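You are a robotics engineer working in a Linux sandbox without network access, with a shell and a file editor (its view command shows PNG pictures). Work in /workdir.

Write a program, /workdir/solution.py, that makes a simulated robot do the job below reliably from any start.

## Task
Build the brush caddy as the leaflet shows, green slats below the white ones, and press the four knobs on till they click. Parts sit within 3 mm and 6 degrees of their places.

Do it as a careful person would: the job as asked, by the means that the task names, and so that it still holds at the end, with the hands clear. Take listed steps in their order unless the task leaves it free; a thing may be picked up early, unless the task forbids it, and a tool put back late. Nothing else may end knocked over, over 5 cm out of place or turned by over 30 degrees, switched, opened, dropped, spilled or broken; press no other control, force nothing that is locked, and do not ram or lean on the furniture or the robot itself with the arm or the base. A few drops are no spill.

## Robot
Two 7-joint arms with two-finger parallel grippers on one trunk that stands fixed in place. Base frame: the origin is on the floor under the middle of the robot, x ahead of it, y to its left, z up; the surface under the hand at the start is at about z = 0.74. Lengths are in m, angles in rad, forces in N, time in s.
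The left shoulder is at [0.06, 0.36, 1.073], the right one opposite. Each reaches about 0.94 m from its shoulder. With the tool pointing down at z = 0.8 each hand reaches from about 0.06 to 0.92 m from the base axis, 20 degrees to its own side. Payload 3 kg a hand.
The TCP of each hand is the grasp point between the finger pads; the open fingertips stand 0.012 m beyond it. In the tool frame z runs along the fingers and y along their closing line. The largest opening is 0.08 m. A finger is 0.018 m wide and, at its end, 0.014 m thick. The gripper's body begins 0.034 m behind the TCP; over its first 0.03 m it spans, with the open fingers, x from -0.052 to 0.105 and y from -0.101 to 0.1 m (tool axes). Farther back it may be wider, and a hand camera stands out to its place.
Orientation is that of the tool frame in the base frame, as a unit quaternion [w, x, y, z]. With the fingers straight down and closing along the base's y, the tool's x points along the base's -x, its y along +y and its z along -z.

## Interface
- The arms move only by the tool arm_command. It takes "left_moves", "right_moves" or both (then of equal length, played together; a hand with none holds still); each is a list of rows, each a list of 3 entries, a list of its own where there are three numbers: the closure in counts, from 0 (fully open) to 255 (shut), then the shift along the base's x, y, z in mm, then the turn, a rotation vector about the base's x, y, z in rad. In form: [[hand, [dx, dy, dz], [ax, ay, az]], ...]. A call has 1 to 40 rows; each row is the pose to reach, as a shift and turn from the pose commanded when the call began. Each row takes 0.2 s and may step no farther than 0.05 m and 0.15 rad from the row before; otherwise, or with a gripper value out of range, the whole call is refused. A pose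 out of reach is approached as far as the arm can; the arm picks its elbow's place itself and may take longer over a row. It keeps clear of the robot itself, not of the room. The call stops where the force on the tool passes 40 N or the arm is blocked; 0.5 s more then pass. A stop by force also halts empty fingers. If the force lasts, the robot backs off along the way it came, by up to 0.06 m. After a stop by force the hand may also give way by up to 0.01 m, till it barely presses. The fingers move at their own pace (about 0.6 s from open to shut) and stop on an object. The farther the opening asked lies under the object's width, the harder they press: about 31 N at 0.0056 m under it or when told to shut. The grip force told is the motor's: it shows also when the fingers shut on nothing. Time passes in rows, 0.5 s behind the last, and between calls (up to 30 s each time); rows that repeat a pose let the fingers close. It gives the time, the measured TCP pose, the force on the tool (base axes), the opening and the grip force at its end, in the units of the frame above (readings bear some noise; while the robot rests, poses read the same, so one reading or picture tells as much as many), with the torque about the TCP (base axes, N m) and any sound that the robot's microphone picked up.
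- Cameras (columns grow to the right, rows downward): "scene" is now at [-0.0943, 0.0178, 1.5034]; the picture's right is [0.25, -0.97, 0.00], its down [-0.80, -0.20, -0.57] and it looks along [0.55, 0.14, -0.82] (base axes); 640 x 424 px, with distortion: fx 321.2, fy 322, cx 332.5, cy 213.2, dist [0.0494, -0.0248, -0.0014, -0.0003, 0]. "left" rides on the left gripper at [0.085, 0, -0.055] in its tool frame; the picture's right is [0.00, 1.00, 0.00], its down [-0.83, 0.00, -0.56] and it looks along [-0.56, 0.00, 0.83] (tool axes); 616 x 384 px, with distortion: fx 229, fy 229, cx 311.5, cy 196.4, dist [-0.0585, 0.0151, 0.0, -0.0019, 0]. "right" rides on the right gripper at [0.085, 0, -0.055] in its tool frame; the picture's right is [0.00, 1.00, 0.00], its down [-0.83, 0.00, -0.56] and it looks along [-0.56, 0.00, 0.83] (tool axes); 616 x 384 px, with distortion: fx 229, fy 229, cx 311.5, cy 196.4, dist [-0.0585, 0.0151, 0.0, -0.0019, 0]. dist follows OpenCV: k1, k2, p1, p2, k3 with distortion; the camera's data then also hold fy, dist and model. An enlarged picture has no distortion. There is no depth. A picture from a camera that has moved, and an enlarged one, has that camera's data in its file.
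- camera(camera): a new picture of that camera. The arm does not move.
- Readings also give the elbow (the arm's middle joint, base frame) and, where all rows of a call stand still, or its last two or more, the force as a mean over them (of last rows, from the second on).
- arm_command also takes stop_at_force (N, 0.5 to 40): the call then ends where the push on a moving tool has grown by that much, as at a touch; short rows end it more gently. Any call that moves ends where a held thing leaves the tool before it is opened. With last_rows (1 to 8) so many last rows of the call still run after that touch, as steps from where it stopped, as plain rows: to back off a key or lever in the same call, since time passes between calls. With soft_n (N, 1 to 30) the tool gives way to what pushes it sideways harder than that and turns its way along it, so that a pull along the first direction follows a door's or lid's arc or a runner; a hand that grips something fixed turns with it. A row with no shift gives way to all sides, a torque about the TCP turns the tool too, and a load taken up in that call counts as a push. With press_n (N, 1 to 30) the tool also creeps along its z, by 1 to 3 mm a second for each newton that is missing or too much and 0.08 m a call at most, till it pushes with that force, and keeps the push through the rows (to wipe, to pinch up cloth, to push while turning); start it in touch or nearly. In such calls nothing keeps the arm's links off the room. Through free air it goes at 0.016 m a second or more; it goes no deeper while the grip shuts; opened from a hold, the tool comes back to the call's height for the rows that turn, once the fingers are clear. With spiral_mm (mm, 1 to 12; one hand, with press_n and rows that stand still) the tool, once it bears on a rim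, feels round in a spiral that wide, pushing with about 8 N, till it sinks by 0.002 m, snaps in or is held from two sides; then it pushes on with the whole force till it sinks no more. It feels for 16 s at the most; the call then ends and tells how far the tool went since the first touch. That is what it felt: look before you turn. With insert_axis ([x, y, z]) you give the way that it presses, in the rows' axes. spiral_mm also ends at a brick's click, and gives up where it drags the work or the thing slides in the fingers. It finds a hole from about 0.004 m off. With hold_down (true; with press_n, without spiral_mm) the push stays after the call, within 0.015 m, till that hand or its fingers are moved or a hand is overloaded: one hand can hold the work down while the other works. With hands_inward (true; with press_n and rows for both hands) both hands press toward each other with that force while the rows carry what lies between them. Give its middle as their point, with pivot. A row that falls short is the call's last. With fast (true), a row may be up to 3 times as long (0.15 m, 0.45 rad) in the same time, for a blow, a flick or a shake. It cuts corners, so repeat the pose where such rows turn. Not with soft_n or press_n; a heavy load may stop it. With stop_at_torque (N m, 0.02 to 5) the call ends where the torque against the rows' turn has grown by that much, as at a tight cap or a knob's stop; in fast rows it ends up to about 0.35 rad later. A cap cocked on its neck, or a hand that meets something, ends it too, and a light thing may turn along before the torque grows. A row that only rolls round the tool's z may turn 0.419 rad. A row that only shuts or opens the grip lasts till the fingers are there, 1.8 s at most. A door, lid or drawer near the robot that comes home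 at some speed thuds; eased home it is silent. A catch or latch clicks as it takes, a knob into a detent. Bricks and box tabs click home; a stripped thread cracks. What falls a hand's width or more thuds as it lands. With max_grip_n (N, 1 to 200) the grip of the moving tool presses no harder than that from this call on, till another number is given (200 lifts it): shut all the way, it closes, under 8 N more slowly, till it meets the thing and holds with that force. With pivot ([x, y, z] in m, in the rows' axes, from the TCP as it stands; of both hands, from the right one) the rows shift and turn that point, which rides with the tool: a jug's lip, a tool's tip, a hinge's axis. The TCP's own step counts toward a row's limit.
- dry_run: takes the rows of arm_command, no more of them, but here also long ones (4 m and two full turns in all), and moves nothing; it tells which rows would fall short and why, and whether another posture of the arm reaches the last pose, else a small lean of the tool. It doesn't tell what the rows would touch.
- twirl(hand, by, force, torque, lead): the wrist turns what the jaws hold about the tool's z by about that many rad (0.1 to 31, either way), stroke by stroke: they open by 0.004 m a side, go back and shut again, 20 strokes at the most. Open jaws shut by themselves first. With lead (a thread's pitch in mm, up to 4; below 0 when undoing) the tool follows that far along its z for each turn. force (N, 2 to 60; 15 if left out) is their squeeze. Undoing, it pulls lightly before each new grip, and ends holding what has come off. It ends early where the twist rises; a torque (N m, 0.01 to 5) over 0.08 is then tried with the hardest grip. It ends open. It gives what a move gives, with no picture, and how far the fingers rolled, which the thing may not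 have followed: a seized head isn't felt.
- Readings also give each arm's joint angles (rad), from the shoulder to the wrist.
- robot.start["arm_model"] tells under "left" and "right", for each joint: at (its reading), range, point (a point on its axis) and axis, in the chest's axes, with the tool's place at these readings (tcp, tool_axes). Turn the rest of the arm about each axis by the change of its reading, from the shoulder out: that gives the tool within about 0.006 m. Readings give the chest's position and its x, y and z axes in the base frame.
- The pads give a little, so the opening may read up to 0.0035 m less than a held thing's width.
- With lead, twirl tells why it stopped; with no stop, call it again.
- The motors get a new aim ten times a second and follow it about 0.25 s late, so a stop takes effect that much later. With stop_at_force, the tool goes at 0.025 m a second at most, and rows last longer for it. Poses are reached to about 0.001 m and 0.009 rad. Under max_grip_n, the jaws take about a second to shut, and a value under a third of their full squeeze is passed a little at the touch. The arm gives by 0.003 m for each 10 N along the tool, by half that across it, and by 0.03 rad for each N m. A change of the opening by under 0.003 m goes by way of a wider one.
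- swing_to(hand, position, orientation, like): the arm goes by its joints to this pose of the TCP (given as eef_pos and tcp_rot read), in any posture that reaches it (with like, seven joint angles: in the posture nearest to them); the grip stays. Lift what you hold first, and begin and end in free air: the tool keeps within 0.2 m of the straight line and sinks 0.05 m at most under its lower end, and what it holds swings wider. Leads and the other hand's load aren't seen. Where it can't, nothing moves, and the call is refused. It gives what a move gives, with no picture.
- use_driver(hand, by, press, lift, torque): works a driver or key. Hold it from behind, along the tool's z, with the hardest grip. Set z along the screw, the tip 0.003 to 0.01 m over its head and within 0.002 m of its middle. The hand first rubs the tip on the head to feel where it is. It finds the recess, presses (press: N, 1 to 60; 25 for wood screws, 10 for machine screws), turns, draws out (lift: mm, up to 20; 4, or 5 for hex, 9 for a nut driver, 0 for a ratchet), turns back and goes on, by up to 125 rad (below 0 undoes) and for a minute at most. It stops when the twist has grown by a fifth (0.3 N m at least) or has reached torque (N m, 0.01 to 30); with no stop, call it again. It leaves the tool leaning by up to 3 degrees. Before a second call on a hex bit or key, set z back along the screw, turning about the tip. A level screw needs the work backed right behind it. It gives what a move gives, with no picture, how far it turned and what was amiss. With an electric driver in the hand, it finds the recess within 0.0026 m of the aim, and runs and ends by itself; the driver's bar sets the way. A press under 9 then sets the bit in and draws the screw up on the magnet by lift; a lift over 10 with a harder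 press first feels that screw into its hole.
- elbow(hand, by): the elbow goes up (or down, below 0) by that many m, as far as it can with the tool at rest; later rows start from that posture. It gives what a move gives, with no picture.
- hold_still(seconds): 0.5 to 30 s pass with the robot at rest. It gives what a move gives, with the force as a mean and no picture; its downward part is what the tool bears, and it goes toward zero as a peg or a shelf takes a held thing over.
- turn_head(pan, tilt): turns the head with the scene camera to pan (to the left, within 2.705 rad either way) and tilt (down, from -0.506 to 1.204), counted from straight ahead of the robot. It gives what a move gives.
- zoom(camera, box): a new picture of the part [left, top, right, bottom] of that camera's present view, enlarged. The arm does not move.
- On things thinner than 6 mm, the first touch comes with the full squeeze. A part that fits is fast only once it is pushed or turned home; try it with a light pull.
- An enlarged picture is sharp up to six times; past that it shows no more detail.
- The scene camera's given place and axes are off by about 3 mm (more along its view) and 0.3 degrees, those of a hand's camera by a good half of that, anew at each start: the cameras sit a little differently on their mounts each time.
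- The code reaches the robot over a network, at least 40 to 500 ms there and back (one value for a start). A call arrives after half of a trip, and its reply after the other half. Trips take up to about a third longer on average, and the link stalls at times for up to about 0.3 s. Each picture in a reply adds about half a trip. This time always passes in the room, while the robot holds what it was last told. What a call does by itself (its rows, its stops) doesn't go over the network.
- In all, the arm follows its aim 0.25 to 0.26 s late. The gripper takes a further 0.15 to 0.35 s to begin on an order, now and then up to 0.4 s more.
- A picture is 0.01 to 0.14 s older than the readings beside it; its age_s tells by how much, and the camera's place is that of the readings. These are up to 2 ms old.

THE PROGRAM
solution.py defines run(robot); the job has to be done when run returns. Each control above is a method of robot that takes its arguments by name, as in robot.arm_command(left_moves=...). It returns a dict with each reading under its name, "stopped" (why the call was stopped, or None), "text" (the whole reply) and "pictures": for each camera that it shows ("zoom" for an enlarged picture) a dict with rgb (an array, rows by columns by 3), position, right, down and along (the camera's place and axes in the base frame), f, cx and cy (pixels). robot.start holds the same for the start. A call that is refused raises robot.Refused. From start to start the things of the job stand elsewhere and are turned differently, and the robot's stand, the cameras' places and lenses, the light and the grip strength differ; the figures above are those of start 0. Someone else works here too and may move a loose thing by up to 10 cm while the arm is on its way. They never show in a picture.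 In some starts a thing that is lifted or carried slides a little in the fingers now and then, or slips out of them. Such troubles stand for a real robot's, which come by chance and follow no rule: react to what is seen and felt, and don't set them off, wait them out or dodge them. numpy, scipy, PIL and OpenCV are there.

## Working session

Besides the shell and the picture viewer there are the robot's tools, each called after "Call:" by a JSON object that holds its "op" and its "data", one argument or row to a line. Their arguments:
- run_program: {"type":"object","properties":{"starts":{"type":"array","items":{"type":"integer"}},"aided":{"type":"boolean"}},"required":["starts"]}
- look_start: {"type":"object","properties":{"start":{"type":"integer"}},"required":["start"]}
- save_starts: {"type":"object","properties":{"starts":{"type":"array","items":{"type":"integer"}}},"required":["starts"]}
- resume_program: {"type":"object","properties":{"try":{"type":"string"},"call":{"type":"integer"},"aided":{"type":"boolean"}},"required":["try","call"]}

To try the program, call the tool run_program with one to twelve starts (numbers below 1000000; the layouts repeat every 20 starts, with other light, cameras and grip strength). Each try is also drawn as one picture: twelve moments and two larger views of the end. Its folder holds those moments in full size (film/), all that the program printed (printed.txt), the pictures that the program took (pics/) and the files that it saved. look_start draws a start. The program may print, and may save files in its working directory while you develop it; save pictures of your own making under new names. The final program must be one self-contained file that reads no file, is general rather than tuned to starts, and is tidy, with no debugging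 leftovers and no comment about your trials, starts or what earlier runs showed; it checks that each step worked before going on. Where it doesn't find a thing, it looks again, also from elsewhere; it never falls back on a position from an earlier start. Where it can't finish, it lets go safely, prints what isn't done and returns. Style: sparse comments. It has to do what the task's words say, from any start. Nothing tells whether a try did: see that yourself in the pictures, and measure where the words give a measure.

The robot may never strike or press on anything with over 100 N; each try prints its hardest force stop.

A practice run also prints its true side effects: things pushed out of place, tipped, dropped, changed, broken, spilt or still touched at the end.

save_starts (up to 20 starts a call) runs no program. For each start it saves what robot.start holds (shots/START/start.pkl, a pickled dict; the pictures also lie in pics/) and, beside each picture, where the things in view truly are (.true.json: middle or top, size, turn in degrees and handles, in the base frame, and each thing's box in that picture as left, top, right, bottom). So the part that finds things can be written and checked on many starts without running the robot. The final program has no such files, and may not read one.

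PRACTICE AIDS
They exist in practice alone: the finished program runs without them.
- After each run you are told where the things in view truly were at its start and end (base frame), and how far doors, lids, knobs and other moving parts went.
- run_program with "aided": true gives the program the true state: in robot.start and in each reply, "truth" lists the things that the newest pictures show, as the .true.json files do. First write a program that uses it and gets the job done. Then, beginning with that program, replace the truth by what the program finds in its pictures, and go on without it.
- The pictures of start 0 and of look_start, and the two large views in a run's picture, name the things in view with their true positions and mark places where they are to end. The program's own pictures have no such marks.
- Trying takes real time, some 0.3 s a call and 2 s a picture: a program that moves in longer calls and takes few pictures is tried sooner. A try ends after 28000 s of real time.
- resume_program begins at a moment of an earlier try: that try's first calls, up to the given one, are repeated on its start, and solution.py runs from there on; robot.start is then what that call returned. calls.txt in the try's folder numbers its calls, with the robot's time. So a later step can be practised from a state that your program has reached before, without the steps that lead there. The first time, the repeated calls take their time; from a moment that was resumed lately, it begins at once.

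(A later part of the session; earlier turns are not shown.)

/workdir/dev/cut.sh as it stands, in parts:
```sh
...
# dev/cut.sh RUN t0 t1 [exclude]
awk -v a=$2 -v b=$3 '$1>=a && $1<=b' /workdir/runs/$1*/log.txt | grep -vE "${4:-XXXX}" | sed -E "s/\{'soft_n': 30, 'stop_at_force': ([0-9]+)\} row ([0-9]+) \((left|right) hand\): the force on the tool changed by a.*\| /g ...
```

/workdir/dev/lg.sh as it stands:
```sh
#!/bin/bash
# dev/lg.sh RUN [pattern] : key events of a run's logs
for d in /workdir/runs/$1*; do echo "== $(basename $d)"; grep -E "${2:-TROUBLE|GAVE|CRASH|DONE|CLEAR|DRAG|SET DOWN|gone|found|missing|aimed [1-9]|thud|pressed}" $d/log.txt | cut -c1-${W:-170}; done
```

Call:
{"op": "run_program", "data": {
  "starts": [105,107,108,109,110,111,112,113]
}}

```text
start 105: the program ran to its end; ended at 457 s after 231 calls; force stops 0; side effects: none; picture: runs/020_start105/film.png
truly, at the start (base frame, m): caddy floor middle [0.444, 0.115, 0.799], turned -93.0 degrees; grooved post middle [0.556, 0.035, 0.782], turned -101.0 degrees; grooved post middle [0.474, -0.346, 0.782], turned 111.0 degrees; grooved post middle [0.533, -0.212, 0.782], turned 160.0 degrees; grooved post middle [0.33, -0.198, 0.782], turned 172.0 degrees; long slat middle [0.292, 0.319, 0.746], turned 83.0 degrees; long slat middle [0.438, 0.36, 0.765], turned -87.0 degrees; long slat middle [0.484, 0.363, 0.765], turned -87.0 degrees; long slat middle [0.221, 0.276, 0.746], turned -89.0 degrees; short slat middle [0.379, -0.124, 0.765], turned -88.0 degrees; short slat middle [0.466, -0.042, 0.746], turned -7.0 degrees; short slat middle [0.598, 0.18, 0.746], turned 109.0 degrees; short slat middle [0.608, -0.052, 0.746], turned -125.0 degrees; handle board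 middle [0.559, 0.349, 0.821], turned -99.0 degrees; top rail middle [0.332, 0.111, 0.746], turned 2.0 degrees; top rail middle [0.305, -0.057, 0.746], turned -9.0 degrees
truly, at the end (base frame, m): caddy floor middle [0.446, 0.114, 0.799], turned -94.0 degrees; grooved post middle [0.499, 0.018, 0.794], turned 86.0 degrees; grooved post middle [0.383, 0.026, 0.794], turned -3.0 degrees; grooved post middle [0.51, 0.202, 0.794], turned 176.0 degrees; grooved post middle [0.364, -0.017, 0.761], turned -140.0 degrees; long slat middle [0.292, 0.319, 0.746], turned 83.0 degrees; long slat middle [0.438, 0.36, 0.765], turned -87.0 degrees; long slat middle [0.484, 0.363, 0.765], turned -87.0 degrees; long slat middle [0.221, 0.276, 0.746], turned -89.0 degrees; short slat middle [0.379, -0.124, 0.765], turned -88.0 degrees; short slat middle [0.466, -0.042, 0.746], turned -7.0 degrees; short slat middle [0.598, 0.18, 0.746], turned 109.0 degrees; short slat middle [0.608, -0.052, 0.746], turned -125.0 degrees; handle board middle [0.559, 0.349, 0.821], turned -99.0 degrees; top rail middle [0.332, 0.111, 0.746], turned 2.0 degrees; top rail middle [0.305, -0.057, 0.746], turned -9.0 degrees
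CRASH ide(self.arms, thing, self.things, self.outline, coming)
  File "solution.py", line 1360, in __init__
    usable = usable[np.linspace(0, len(usable) - 1, 40).astype(int)]
             ~~~~~~^^^^^^^^^^^^^^^^^^^^^^^^^^^^^^^^^^^^^^^^^^^^^^^^^
IndexError: index 0 is out of bounds for axis 0 with size 0

start 107: the program ran to its end; ended at 931 s after 510 calls; force stops 0; side effects: none; picture: runs/020_start107/film.png
truly, at the start (base frame, m): caddy floor middle [0.552, 0.156, 0.799], turned -9.0 degrees; grooved post middle [0.615, 0.028, 0.782], turned 176.0 degrees; grooved post middle [0.369, -0.286, 0.782], turned -36.0 degrees; grooved post middle [0.51, -0.269, 0.782], turned 108.0 degrees; grooved post middle [0.548, -0.332, 0.782], turned 63.0 degrees; long slat middle [0.361, 0.241, 0.746], turned 89.0 degrees; long slat middle [0.477, 0.386, 0.765], turned -104.0 degrees; long slat middle [0.522, 0.375, 0.765], turned -104.0 degrees; long slat middle [0.433, 0.397, 0.765], turned -104.0 degrees; short slat middle [0.622, -0.064, 0.746], turned 125.0 degrees; short slat middle [0.515, -0.001, 0.746], turned -127.0 degrees; short slat middle [0.63, -0.223, 0.746], turned -104.0 degrees; short slat middle [0.734, -0.305, 0.746], turned 100.0 degrees; handle board middle [0.601, 0.387, 0.821], turned -99.0 degrees; top rail middle [0.283, 0.276, 0.746], turned 12.0 degrees; top rail middle [0.323, 0.041, 0.746], turned -11.0 degrees
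truly, at the end (base frame, m): caddy floor middle [0.551, 0.156, 0.799], turned -8.0 degrees; grooved post middle [0.634, 0.085, 0.794], turned 81.0 degrees; grooved post middle [0.469, 0.227, 0.794], turned -99.0 degrees; grooved post middle [0.651, 0.2, 0.794], turned 171.0 degrees; grooved post middle [0.452, 0.113, 0.794], turned -10.0 degrees; long slat middle [0.56, 0.213, 0.773], turned -9.0 degrees; long slat middle [0.543, 0.099, 0.773], turned -9.0 degrees; long slat middle [0.543, 0.099, 0.815], turned 172.0 degrees; long slat middle [0.56, 0.213, 0.815], turned 171.0 degrees; short slat middle [0.46, 0.17, 0.773], turned -98.0 degrees; short slat middle [0.642, 0.142, 0.773], turned 82.0 degrees; short slat middle [0.643, 0.143, 0.815], turned 82.0 degrees; short slat middle [0.324, -0.006, 0.769], turned -24.0 degrees; handle board middle [0.601, 0.387, 0.821], turned -99.0 degrees; top rail middle [0.283, 0.276, 0.746], turned 12.0 degrees; top rail middle [0.323, 0.041, 0.746], turned -11.0 degrees
Stopped because the right hand has no free way. Not fitted: 1 x white short slat, 1 x handle board, 2 x top rail, 4 x knob

start 108: the program ran to its end; ended at 1845 s after 1016 calls; force stops 0; side effects: none; picture: runs/020_start108/film.png
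truly, at the start (base frame, m): caddy floor middle [0.476, 0.102, 0.799], turned -84.0 degrees; grooved post middle [0.565, -0.299, 0.782], turned -126.0 degrees; grooved post middle [0.491, -0.401, 0.782], turned 64.0 degrees; grooved post middle [0.732, -0.131, 0.782], turned 69.0 degrees; grooved post middle [0.258, -0.268, 0.782], turned -1.0 degrees; long slat middle [0.286, 0.308, 0.746], turned 168.0 degrees; long slat middle [0.435, 0.357, 0.765], turned -92.0 degrees; long slat middle [0.481, 0.355, 0.765], turned -92.0 degrees; long slat middle [0.389, 0.358, 0.765], turned -92.0 degrees; short slat middle [0.457, -0.225, 0.746], turned 81.0 degrees; short slat middle [0.612, -0.127, 0.746], turned 166.0 degrees; short slat middle [0.267, -0.115, 0.746], turned 18.0 degrees; short slat middle [0.411, -0.382, 0.746], turned 81.0 degrees; handle board middle [0.554, 0.336, 0.821], turned -91.0 degrees; top rail middle [0.32, 0.172, 0.746], turned -153.0 degrees; top rail middle [0.275, 0.008, 0.746], turned 0.0 degrees
truly, at the end (base frame, m): caddy floor middle [0.477, 0.098, 0.799], turned -85.0 degrees; grooved post middle [0.411, 0.185, 0.794], turned -85.0 degrees; grooved post middle [0.428, 0.002, 0.794], turned 5.0 degrees; grooved post middle [0.543, 0.012, 0.794], turned 97.0 degrees; grooved post middle [0.526, 0.196, 0.794], turned -85.0 degrees; long slat middle [0.535, 0.103, 0.773], turned -85.0 degrees; long slat middle [0.42, 0.094, 0.773], turned 95.0 degrees; long slat middle [0.534, 0.104, 0.815], turned -85.0 degrees; long slat middle [0.377, 0.088, 0.752], turned -87.0 degrees; short slat middle [0.485, 0.007, 0.773], turned -175.0 degrees; short slat middle [0.469, 0.19, 0.773], turned 5.0 degrees; short slat middle [0.486, 0.006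, 0.815], turned 4.0 degrees; short slat middle [0.469, 0.19, 0.815], turned -175.0 degrees; handle board middle [0.554, 0.336, 0.821], turned -91.0 degrees; top rail middle [0.317, 0.172, 0.746], turned -156.0 degrees; top rail middle [0.275, 0.008, 0.746], turned 0.0 degrees
Stopped because the white long slat is not where it was. Not fitted: 1 x white long slat, 1 x handle board, 2 x top rail, 4 x knob

start 109: the program ran to its end; ended at 2346 s after 1376 calls; force stops 0; side effects: none; picture: runs/020_start109/film.png
truly, at the start (base frame, m): caddy floor middle [0.468, -0.025, 0.799], turned 0.0 degrees; grooved post middle [0.278, -0.373, 0.782], turned 12.0 degrees; grooved post middle [0.228, -0.075, 0.782], turned 91.0 degrees; grooved post middle [0.496, -0.428, 0.782], turned 87.0 degrees; grooved post middle [0.504, -0.249, 0.782], turned -67.0 degrees; long slat middle [0.35, 0.292, 0.765], turned -90.0 degrees; long slat middle [0.26, 0.344, 0.746], turned 40.0 degrees; long slat middle [0.488, 0.292, 0.765], turned -90.0 degrees; long slat middle [0.495, 0.128, 0.746], turned -25.0 degrees; short slat middle [0.268, -0.169, 0.746], turned 103.0 degrees; short slat middle [0.313, -0.441, 0.746], turned 166.0 degrees; short slat middle [0.577, -0.173, 0.746], turned 102.0 degrees; short slat middle [0.419, -0.348, 0.746], turned 6.0 degrees; handle board middle [0.567, 0.311, 0.821], turned -81.0 degrees; top rail middle [0.248, 0.179, 0.746], turned -8.0 degrees; top rail middle [0.316, -0.025, 0.746], turned 8.0 degrees
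truly, at the end (base frame, m): caddy floor middle [0.467, -0.025, 0.799], turned -1.0 degrees; grooved post middle [0.377, 0.035, 0.794], turned -91.0 degrees; grooved post middle [0.374, -0.081, 0.794], turned -2.0 degrees; grooved post middle [0.561, 0.031, 0.794], turned 179.0 degrees; grooved post middle [0.558, -0.086, 0.794], turned 88.0 degrees; long slat middle [0.469, 0.033, 0.773], turned 179.0 degrees; long slat middle [0.465, -0.083, 0.773], turned -1.0 degrees; long slat middle [0.469, 0.033, 0.815], turned 179.0 degrees; long slat middle [0.465, -0.084, 0.815], turned -1.0 degrees; short slat middle [0.376, -0.023, 0.773], turned 89.0 degrees; short slat middle [0.559, -0.027, 0.773], turned 89.0 degrees; short slat middle [0.376, -0.022, 0.815], turned 88.0 degrees; short slat middle [0.56, -0.026, 0.815], turned 88.0 degrees; handle board middle [0.467, -0.025, 0.818], turned -1.0 degrees; top rail middle [0.375, -0.023, 0.843], turned -2.0 degrees; top rail middle [0.559, -0.027, 0.843], turned -1.0 degrees
Stopped because there is no way to take a knob. Not fitted: 1 x knob

start 110: the program ran to its end; ended at 965 s after 524 calls; force stops 0; side effects: none; picture: runs/020_start110/film.png
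truly, at the start (base frame, m): caddy floor middle [0.518, -0.065, 0.799], turned -99.0 degrees; grooved post middle [0.491, -0.552, 0.782], turned 75.0 degrees; grooved post middle [0.431, -0.414, 0.782], turned 28.0 degrees; grooved post middle [0.363, -0.198, 0.782], turned 3.0 degrees; grooved post middle [0.681, -0.197, 0.782], turned -42.0 degrees; long slat middle [0.445, 0.16, 0.765], turned -90.0 degrees; long slat middle [0.537, 0.16, 0.765], turned -90.0 degrees; long slat middle [0.583, 0.16, 0.765], turned -90.0 degrees; long slat middle [0.362, 0.21, 0.746], turned -119.0 degrees; short slat middle [0.404, -0.333, 0.746], turned -10.0 degrees; short slat middle [0.373, -0.099, 0.746], turned 110.0 degrees; short slat middle [0.582, -0.33, 0.746], turned -180.0 degrees; short slat middle [0.689, -0.344, 0.746], turned -90.0 degrees; handle board middle [0.65, 0.248, 0.821], turned -95.0 degrees; top rail middle [0.375, 0.042, 0.746], turned 0.0 degrees; top rail middle [0.665, -0.007, 0.746], turned -162.0 degrees
truly, at the end (base frame, m): caddy floor middle [0.516, -0.066, 0.799], turned -99.0 degrees; grooved post middle [0.474, 0.034, 0.794], turned -99.0 degrees; grooved post middle [0.559, -0.166, 0.794], turned 81.0 degrees; grooved post middle [0.445, -0.148, 0.794], turned -9.0 degrees; grooved post middle [0.588, 0.016, 0.794], turned 171.0 degrees; long slat middle [0.574, -0.075, 0.773], turned -99.0 degrees; long slat middle [0.459, -0.057, 0.773], turned -99.0 degrees; long slat middle [0.573, -0.075, 0.815], turned 81.0 degrees; long slat middle [0.389, 0.267, 0.746], turned -119.0 degrees; short slat middle [0.53, 0.024, 0.773], turned 171.0 degrees; short slat middle [0.501, -0.157, 0.773], turned -9.0 degrees; short slat middle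 [0.53, 0.024, 0.815], turned -9.0 degrees; short slat middle [0.69, -0.343, 0.746], turned -90.0 degrees; handle board middle [0.65, 0.248, 0.821], turned -95.0 degrees; top rail middle [0.375, 0.042, 0.746], turned 0.0 degrees; top rail middle [0.665, -0.007, 0.746], turned -162.0 degrees
CRASH ide(self.arms, thing, self.things, self.outline, coming)
  File "solution.py", line 1360, in __init__
    usable = usable[np.linspace(0, len(usable) - 1, 40).astype(int)]
             ~~~~~~^^^^^^^^^^^^^^^^^^^^^^^^^^^^^^^^^^^^^^^^^^^^^^^^^
IndexError: index 0 is out of bounds for axis 0 with size 0

start 111: the program ran to its end; ended at 752 s after 364 calls; force stops 0; side effects: none; picture: runs/020_start111/film.png
truly, at the start (base frame, m): caddy floor middle [0.55, 0.05, 0.799], turned -90.0 degrees; grooved post middle [0.662, -0.034, 0.782], turned -89.0 degrees; grooved post middle [0.408, -0.278, 0.782], turned 63.0 degrees; grooved post middle [0.342, -0.311, 0.782], turned 145.0 degrees; grooved post middle [0.729, -0.28, 0.782], turned 109.0 degrees; long slat middle [0.379, 0.339, 0.746], turned 46.0 degrees; long slat middle [0.538, 0.304, 0.765], turned -87.0 degrees; long slat middle [0.695, 0.088, 0.746], turned 97.0 degrees; long slat middle [0.492, 0.302, 0.765], turned -87.0 degrees; short slat middle [0.358, -0.147, 0.746], turned 48.0 degrees; short slat middle [0.534, -0.163, 0.765], turned -87.0 degrees; short slat middle [0.598, -0.381, 0.746], turned 38.0 degrees; short slat middle [0.432, 0.133, 0.746], turned -62.0 degrees; handle board middle [0.661, 0.346, 0.821], turned -86.0 degrees; top rail middle [0.359, 0.142, 0.746], turned 176.0 degrees; top rail middle [0.39, -0.02, 0.746], turned 70.0 degrees
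truly, at the end (base frame, m): caddy floor middle [0.55, 0.052, 0.799], turned -90.0 degrees; grooved post middle [0.492, -0.04, 0.794], turned 0.0 degrees; grooved post middle [0.608, -0.04, 0.794], turned 90.0 degrees; grooved post middle [0.608, 0.144, 0.794], turned -180.0 degrees; grooved post middle [0.492, 0.144, 0.794], turned -90.0 degrees; long slat middle [0.384, 0.345, 0.746], turned 46.0 degrees; long slat middle [0.493, 0.052, 0.773], turned -90.0 degrees; long slat middle [0.695, 0.088, 0.746], turned 97.0 degrees; long slat middle [0.492, 0.302, 0.765], turned -87.0 degrees; short slat middle [0.551, 0.144, 0.773], turned 180.0 degrees; short slat middle [0.55, -0.04, 0.773], turned 0.0 degrees; short slat middle [0.598, -0.381, 0.746], turned 38.0 degrees; short slat middle [0.432, 0.133, 0.746], turned -62.0 degrees; handle board middle [0.661, 0.346, 0.821], turned -86.0 degrees; top rail middle [0.359, 0.142, 0.746], turned 176.0 degrees; top rail middle [0.39, -0.02, 0.746], turned 70.0 degrees
CRASH ide(self.arms, thing, self.things, self.outline, coming)
  File "solution.py", line 1360, in __init__
    usable = usable[np.linspace(0, len(usable) - 1, 40).astype(int)]
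             ~~~~~~^^^^^^^^^^^^^^^^^^^^^^^^^^^^^^^^^^^^^^^^^^^^^^^^^
IndexError: index 0 is out of bounds for axis 0 with size 0

start 112: the program ran to its end; ended at 1738 s after 1041 calls; force stops 0; side effects: none; picture: runs/020_start112/film.png
truly, at the start (base frame, m): caddy floor middle [0.546, 0.096, 0.799], turned -89.0 degrees; grooved post middle [0.669, 0.011, 0.782], turned 48.0 degrees; grooved post middle [0.55, -0.217, 0.782], turned 46.0 degrees; grooved post middle [0.705, -0.074, 0.782], turned 90.0 degrees; grooved post middle [0.725, -0.136, 0.782], turned 135.0 degrees; long slat middle [0.443, 0.337, 0.765], turned -75.0 degrees; long slat middle [0.354, 0.284, 0.746], turned -74.0 degrees; long slat middle [0.67, 0.158, 0.746], turned -95.0 degrees; long slat middle [0.487, 0.349, 0.765], turned -75.0 degrees; short slat middle [0.322, -0.307, 0.746], turned -66.0 degrees; short slat middle [0.378, 0.137, 0.746], turned -95.0 degrees; short slat middle [0.37, -0.196, 0.746], turned -169.0 degrees; short slat middle [0.43, -0.331, 0.746], turned -112.0 degrees; handle board middle [0.654, 0.374, 0.821], turned -83.0 degrees; top rail middle [0.368, -0.011, 0.746], turned 162.0 degrees; top rail middle [0.44, 0.099, 0.746], turned 0.0 degrees
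truly, at the end (base frame, m): caddy floor middle [0.548, 0.098, 0.799], turned -90.0 degrees; grooved post middle [0.605, 0.006, 0.794], turned 90.0 degrees; grooved post middle [0.49, 0.19, 0.794], turned -90.0 degrees; grooved post middle [0.606, 0.19, 0.794], turned 180.0 degrees; grooved post middle [0.489, 0.006, 0.794], turned 0.0 degrees; long slat middle [0.606, 0.098, 0.773], turned -90.0 degrees; long slat middle [0.49, 0.098, 0.773], turned 90.0 degrees; long slat middle [0.606, 0.098, 0.815], turned 90.0 degrees; long slat middle [0.49, 0.098, 0.815], turned -90.0 degrees; short slat middle [0.548, 0.19, 0.773], turned 0.0 degrees; short slat middle [0.548, 0.006, 0.773], turned 0.0 degrees; short slat middle [0.547, 0.006, 0.815], turned 180.0 degrees; short slat middle [0.548, 0.19, 0.815], turned 0.0 degrees; handle board middle [0.548, 0.098, 0.818], turned 90.0 degrees; top rail middle [0.548, 0.19, 0.843], turned -90.0 degrees; top rail middle [0.548, 0.006, 0.843], turned -90.0 degrees

start 113: the program ran to its end; ended at 2045 s after 1232 calls; force stops 1, the hardest at 40 N; side effects: none; picture: runs/020_start113/film.png
truly, at the start (base frame, m): caddy floor middle [0.479, 0.152, 0.799], turned 11.0 degrees; grooved post middle [0.535, 0.009, 0.782], turned 134.0 degrees; grooved post middle [0.322, -0.262, 0.782], turned 130.0 degrees; grooved post middle [0.393, -0.283, 0.782], turned -87.0 degrees; grooved post middle [0.628, -0.3, 0.782], turned -69.0 degrees; long slat middle [0.397, 0.377, 0.765], turned -71.0 degrees; long slat middle [0.484, 0.407, 0.765], turned -71.0 degrees; long slat middle [0.528, 0.422, 0.765], turned -71.0 degrees; long slat middle [0.441, 0.392, 0.765], turned -71.0 degrees; short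 slat middle [0.356, -0.39, 0.746], turned -72.0 degrees; short slat middle [0.419, -0.2, 0.746], turned -165.0 degrees; short slat middle [0.275, 0.06, 0.746], turned -91.0 degrees; short slat middle [0.648, -0.033, 0.746], turned 64.0 degrees; handle board middle [0.653, 0.247, 0.821], turned -91.0 degrees; top rail middle [0.314, 0.301, 0.746], turned 173.0 degrees; top rail middle [0.325, 0.008, 0.746], turned 0.0 degrees
truly, at the end (base frame, m): caddy floor middle [0.479, 0.153, 0.799], turned 10.0 degrees; grooved post middle [0.58, 0.111, 0.794], turned 100.0 degrees; grooved post middle [0.56, 0.226, 0.794], turned -168.0 degrees; grooved post middle [0.379, 0.194, 0.794], turned -79.0 degrees; grooved post middle [0.399, 0.079, 0.794], turned 9.0 degrees; long slat middle [0.469, 0.21, 0.773], turned 10.0 degrees; long slat middle [0.49, 0.096, 0.773], turned 10.0 degrees; long slat middle [0.49, 0.095, 0.815], turned -170.0 degrees; long slat middle [0.469, 0.21, 0.815], turned 10.0 degrees; short slat middle [0.57, 0.169, 0.773], turned -80.0 degrees; short slat middle [0.39, 0.137, 0.773], turned -80.0 degrees; short slat middle [0.571, 0.169, 0.815], turned -80.0 degrees; short slat middle [0.389, 0.137, 0.815], turned -80.0 degrees; handle board middle [0.479, 0.152, 0.818], turned 10.0 degrees; top rail middle [0.57, 0.168, 0.843], turned -170.0 degrees; top rail middle [0.389, 0.137, 0.843], turned 10.0 degrees
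Stopped because the knob is not where it was. Not fitted: 3 x knob
```

```bash
cd /workdir; W=150 dev/lg.sh 020_start10 'INJECT|TROUBLE|DONE|SHIFT|UNDO|adopted|SET DOWN|doubtful|  found|missing \[\(|DRAG.*None' | awk '{k=$0; sub(/^ *[0-9.]+ c[0-9]+ p[0-9]+/,"",k); if (seen[k]++<2) print}' | sed 's/np.float64//g; s/array//g; s/  */ /g'
```

```text
== 020_start105
 191.7 c92 p25 INJECT post [ 0.53 -0.21 0.88] hazard 0.00 2 6
 191.7 c92 p25 TROUBLE the post slipped out of the right hand
 251.6 c127 p36 found [([ 0.53, -0.21, 0.88])] post [ 0.54 -0.21 0.78] [-0. 0. 1.] 0.86;
 395.0 c195 p50 INJECT post [0.29 0.1 0.92] hazard 0.00 6 13
 395.0 c195 p50 TROUBLE the post slipped out of the left hand
 455.9 c231 p61 found [([0.29, 0.1 , 0.92])] post [ 0.36 -0.02 0.76] [ 0.68 -0.73 -0.01] 0.72;
== 020_start107
 91.0 c52 p16 SHIFT white long slat [0.52 0.38 0.77] 8.24
 107.8 c61 p18 SET DOWN white long slat [0.38 0. 0.76]
 337.8 c189 p44 INJECT green long slat [0.38 0.27 0.91] hazard 0.00 0 9
 337.8 c189 p44 TROUBLE the green long slat slipped out of the left hand
 390.4 c225 p55 found [([0.38, 0.27, 0.91])] green long slat [0.38 0.34 0.78] [-0.04 0. 1. ] 0.78;
 908.3 c504 p114 TROUBLE the right hand has no free way
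 908.3 c504 p114 TROUBLE the right hand has no free way
== 020_start108
 89.7 c52 p16 doubtful knob [ 0.28 -0.2 0.75] 0.57
 89.7 c52 p16 doubtful rack [0.41 0.36 0.75] 0.60
 89.7 c52 p16 doubtful knob [ 0.36 -0.19 0.75] 0.57
 107.1 c62 p19 found [([ 0.28, -0.2 , 0.75])] knob [ 0.28 -0.19 0.75] [0. 0. 1.] 0.58; knob [ 0.36 -0.19 0.75] [-0. 0. 1.] 0.77; rack [0.
 314.8 c161 p40 INJECT post [ 0.29 -0.25 0.91] hazard 0.00 4 14
 314.8 c161 p40 TROUBLE the post slipped out of the left hand
 365.2 c197 p51 found [([ 0.29, -0.25, 0.91])] post [ 0.35 -0.26 0.76] [-1. -0.01 -0.04] 0.60;
 674.1 c370 p87 INJECT green short slat [ 0.52 -0.1 0.9 ] hazard 0.00 11 24
 674.1 c370 p87 TROUBLE the green short slat slipped out of the left hand
 721.0 c406 p98 found [([ 0.52, -0.1 , 0.9 ])] green short slat [ 0.56 -0.13 0.75] [ 0.01 1. -0.09] 0.76;
 825.3 c465 p110 INJECT white long slat [0.42 0.09 0.9 ] hazard 1.00 4 7
 825.3 c465 p110 TROUBLE the white long slat slipped out of the right hand
 837.2 c473 p112 TROUBLE the left hand has no free way
 888.0 c509 p123 found [([0.42, 0.09, 0.9 ])]
 911.6 c518 p126 found [([0.37, 0.04, 0.74])]
 941.8 c529 p129 found [([ 0.7 , -0.03, 0.74])]
 973.0 c539 p132 found [([ 0.2 , -0.45, 0.74])]
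 997.8 c548 p135 found [([ 0.25, -0.12, 0.74])]
 997.8 c548 p135 missing [('long slat', 'white', 1)]
 1198.2 c649 p156 INJECT white short slat [ 0.47 -0.15 0.91] hazard 0.00 11 20
 1198.2 c649 p156 TROUBLE the white short slat slipped out of the right hand
 1245.4 c685 p167 found [([0.42, 0.09, 0.9 ])] white short slat [ 0.44 -0.19 0.75] [-0.01 1. -0.01] 0.71;
 1271.6 c695 p170 found [([ 0.47, -0.15, 0.91])]
 1292.7 c704 p173 found [([ 0.69, -0.03, 0.74])]
 1317.3 c713 p176 found [([ 0.2 , -0.4 , 0.74])]
 1317.3 c713 p176 missing [('long slat', 'white', 1)]
 1397.6 c755 p185 TROUBLE there is no way to take a white long slat
 1450.1 c791 p196 found [([0.42, 0.09, 0.9 ])] white long slat [0.37 0.09 0.76] [ 0. -0. 1.] 0.50;
 1464.5 c795 p197 TROUBLE the white long slat is not where it was
 1516.5 c832 p208 found [([0.37, 0.09, 0.76])] white long slat [0.37 0.09 0.76] [ 0. -0. 1.] 0.44;
 1544.0 c842 p211 TROUBLE the white long slat is not where it was
 1600.2 c880 p222 found [([0.37, 0.08, 0.76])] white long slat [0.37 0.09 0.76] [0. 0. 1.] 0.41;
 1672.8 c924 p235 found [([0.37, 0.08, 0.76])] white long slat [0.37 0.09 0.76] [0. 0. 1.] 0.39;
 1747.8 c966 p247 found [([0.37, 0.09, 0.76])] white long slat [0.37 0.09 0.76] [ 0. -0. 1.] 0.44;
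 1817.1 c1006 p259 found [([0.37, 0.08, 0.76])] white long slat [0.38 0.09 0.76] [-0. -0. 1.] 0.37;
== 020_start109
 92.2 c51 p16 SHIFT knob [ 0.62 -0.02 0.75] 1.62
 110.3 c61 p18 SET DOWN knob [0.71 0.23 0.75]
 115.9 c64 p18 INJECT knob [0.66 0.04 0.91] hazard 0.00 3 20
 115.9 c64 p18 TROUBLE the knob slipped out of the left hand
 170.1 c100 p29 found [([0.66, 0.04, 0.91])] knob [0.63 0. 0.75] [0. 0. 1.] 0.70;
 170.1 c100 p29 SHIFT knob [0.63 0. 0.75] 1000000.00
 365.7 c198 p49 INJECT post [ 0.28 -0.08 0.97] hazard 0.00 10 18
 419.1 c234 p60 found [([ 0.28, -0.08, 0.97])] post [ 0.34 -0.24 0.76] [0.01 1. 0.01] 0.84;
 516.0 c280 p68 INJECT green long slat [ 0.29 -0.11 0.97] hazard 0.00 4 12
 516.0 c280 p68 TROUBLE the green long slat slipped out of the right hand
 527.0 c287 p70 TROUBLE the left hand has no free way
 578.3 c322 p81 found [([ 0.29, -0.11, 0.97])] green long slat [0.26 0.01 0.75] [ 0.01 1. -0.01] 0.79;
 769.6 c426 p101 INJECT green short slat [ 0.29 -0.05 0.92] hazard 0.31 2 9
 769.6 c426 p101 TROUBLE the green short slat slipped out of the right hand
 818.6 c461 p112 found [([ 0.29, -0.05, 0.92])] green short slat [ 0.31 -0.03 0.76] [ 0.01 1. -0.03] 0.83;
 1331.6 c742 p172 INJECT handle board [ 0.47 -0.02 0.86] hazard 1.00 10 15
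 1331.6 c742 p172 TROUBLE the handle board slipped out of the left hand
 1383.8 c777 p183 found [([ 0.47, -0.02, 0.93])] handle board [ 0.49 -0.05 0.84] [0.04 0.99 0.12] 0.54;
 1383.8 c777 p183 SHIFT handle board [ 0.49 -0.05 0.84] 3.00
 1406.7 c788 p185 TROUBLE the grip on the handle board failed
 1444.8 c816 p193 SHIFT handle board [ 0.49 -0.05 0.84] 3.00
 1463.8 c827 p195 TROUBLE the grip on the handle board failed
 1503.2 c855 p203 doubtful handle board [ 0.49 -0.05 0.84] 0.51
 1518.8 c864 p206 found [([ 0.49, -0.05, 0.84])]
 1541.1 c868 p207 SHIFT handle board [ 0.48 -0.05 0.84] 3.00
 1589.9 c903 p217 SHIFT handle board [ 0.48 -0.05 0.84] 3.00
 1606.0 c911 p219 TROUBLE the handle board slipped out of the right hand
 1639.3 c937 p227 doubtful knob [0.63 0. 0.75] 0.53
 1654.9 c946 p230 found [([ 0.48, -0.05, 0.87])] knob [0.63 0. 0.75] [-0. 0. 1.] 0.70; handle board [ 0.48 -0.05 0.84] [-0.05 -1. 0.07
 1654.9 c946 p230 SHIFT handle board [ 0.48 -0.05 0.84] 3.85
 1896.0 c1077 p256 TROUBLE the knob is not where it was
 1955.2 c1114 p267 found [([ 0.5 , -0.37, 0.75])] knob [ 0.51 -0.37 0.75] [0. 0. 1.] 0.74;
 1975.3 c1124 p269 INJECT knob [ 0.58 -0.23 0.85] hazard 0.00 0 7
 1975.3 c1124 p269 TROUBLE the knob slipped out of the right hand
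 2027.0 c1159 p280 found [([ 0.58, -0.23, 0.85])] knob [ 0.58 -0.27 0.75] [-0. 0. 1.] 0.84;
 2143.4 c1235 p295 SHIFT knob [0.63 0. 0.75] 1000000.00
 2143.4 c1235 p295 TROUBLE there is no way to take a knob
 2179.6 c1262 p303 TROUBLE there is no way to take a knob
```

```bash
cd /workdir && ls && wc -l src/*
```

```text
dev
mont.py
pics
runs
shots
solution.py
src
start0
   159 src/10_geo.py
   180 src/20_models.py
   235 src/30_view.py
   149 src/40_find.py
   115 src/45_hunt.py
   200 src/50_arm.py
   241 src/60_plan.py
   134 src/65_drag.py
   795 src/70_job.py
  2208 total
```

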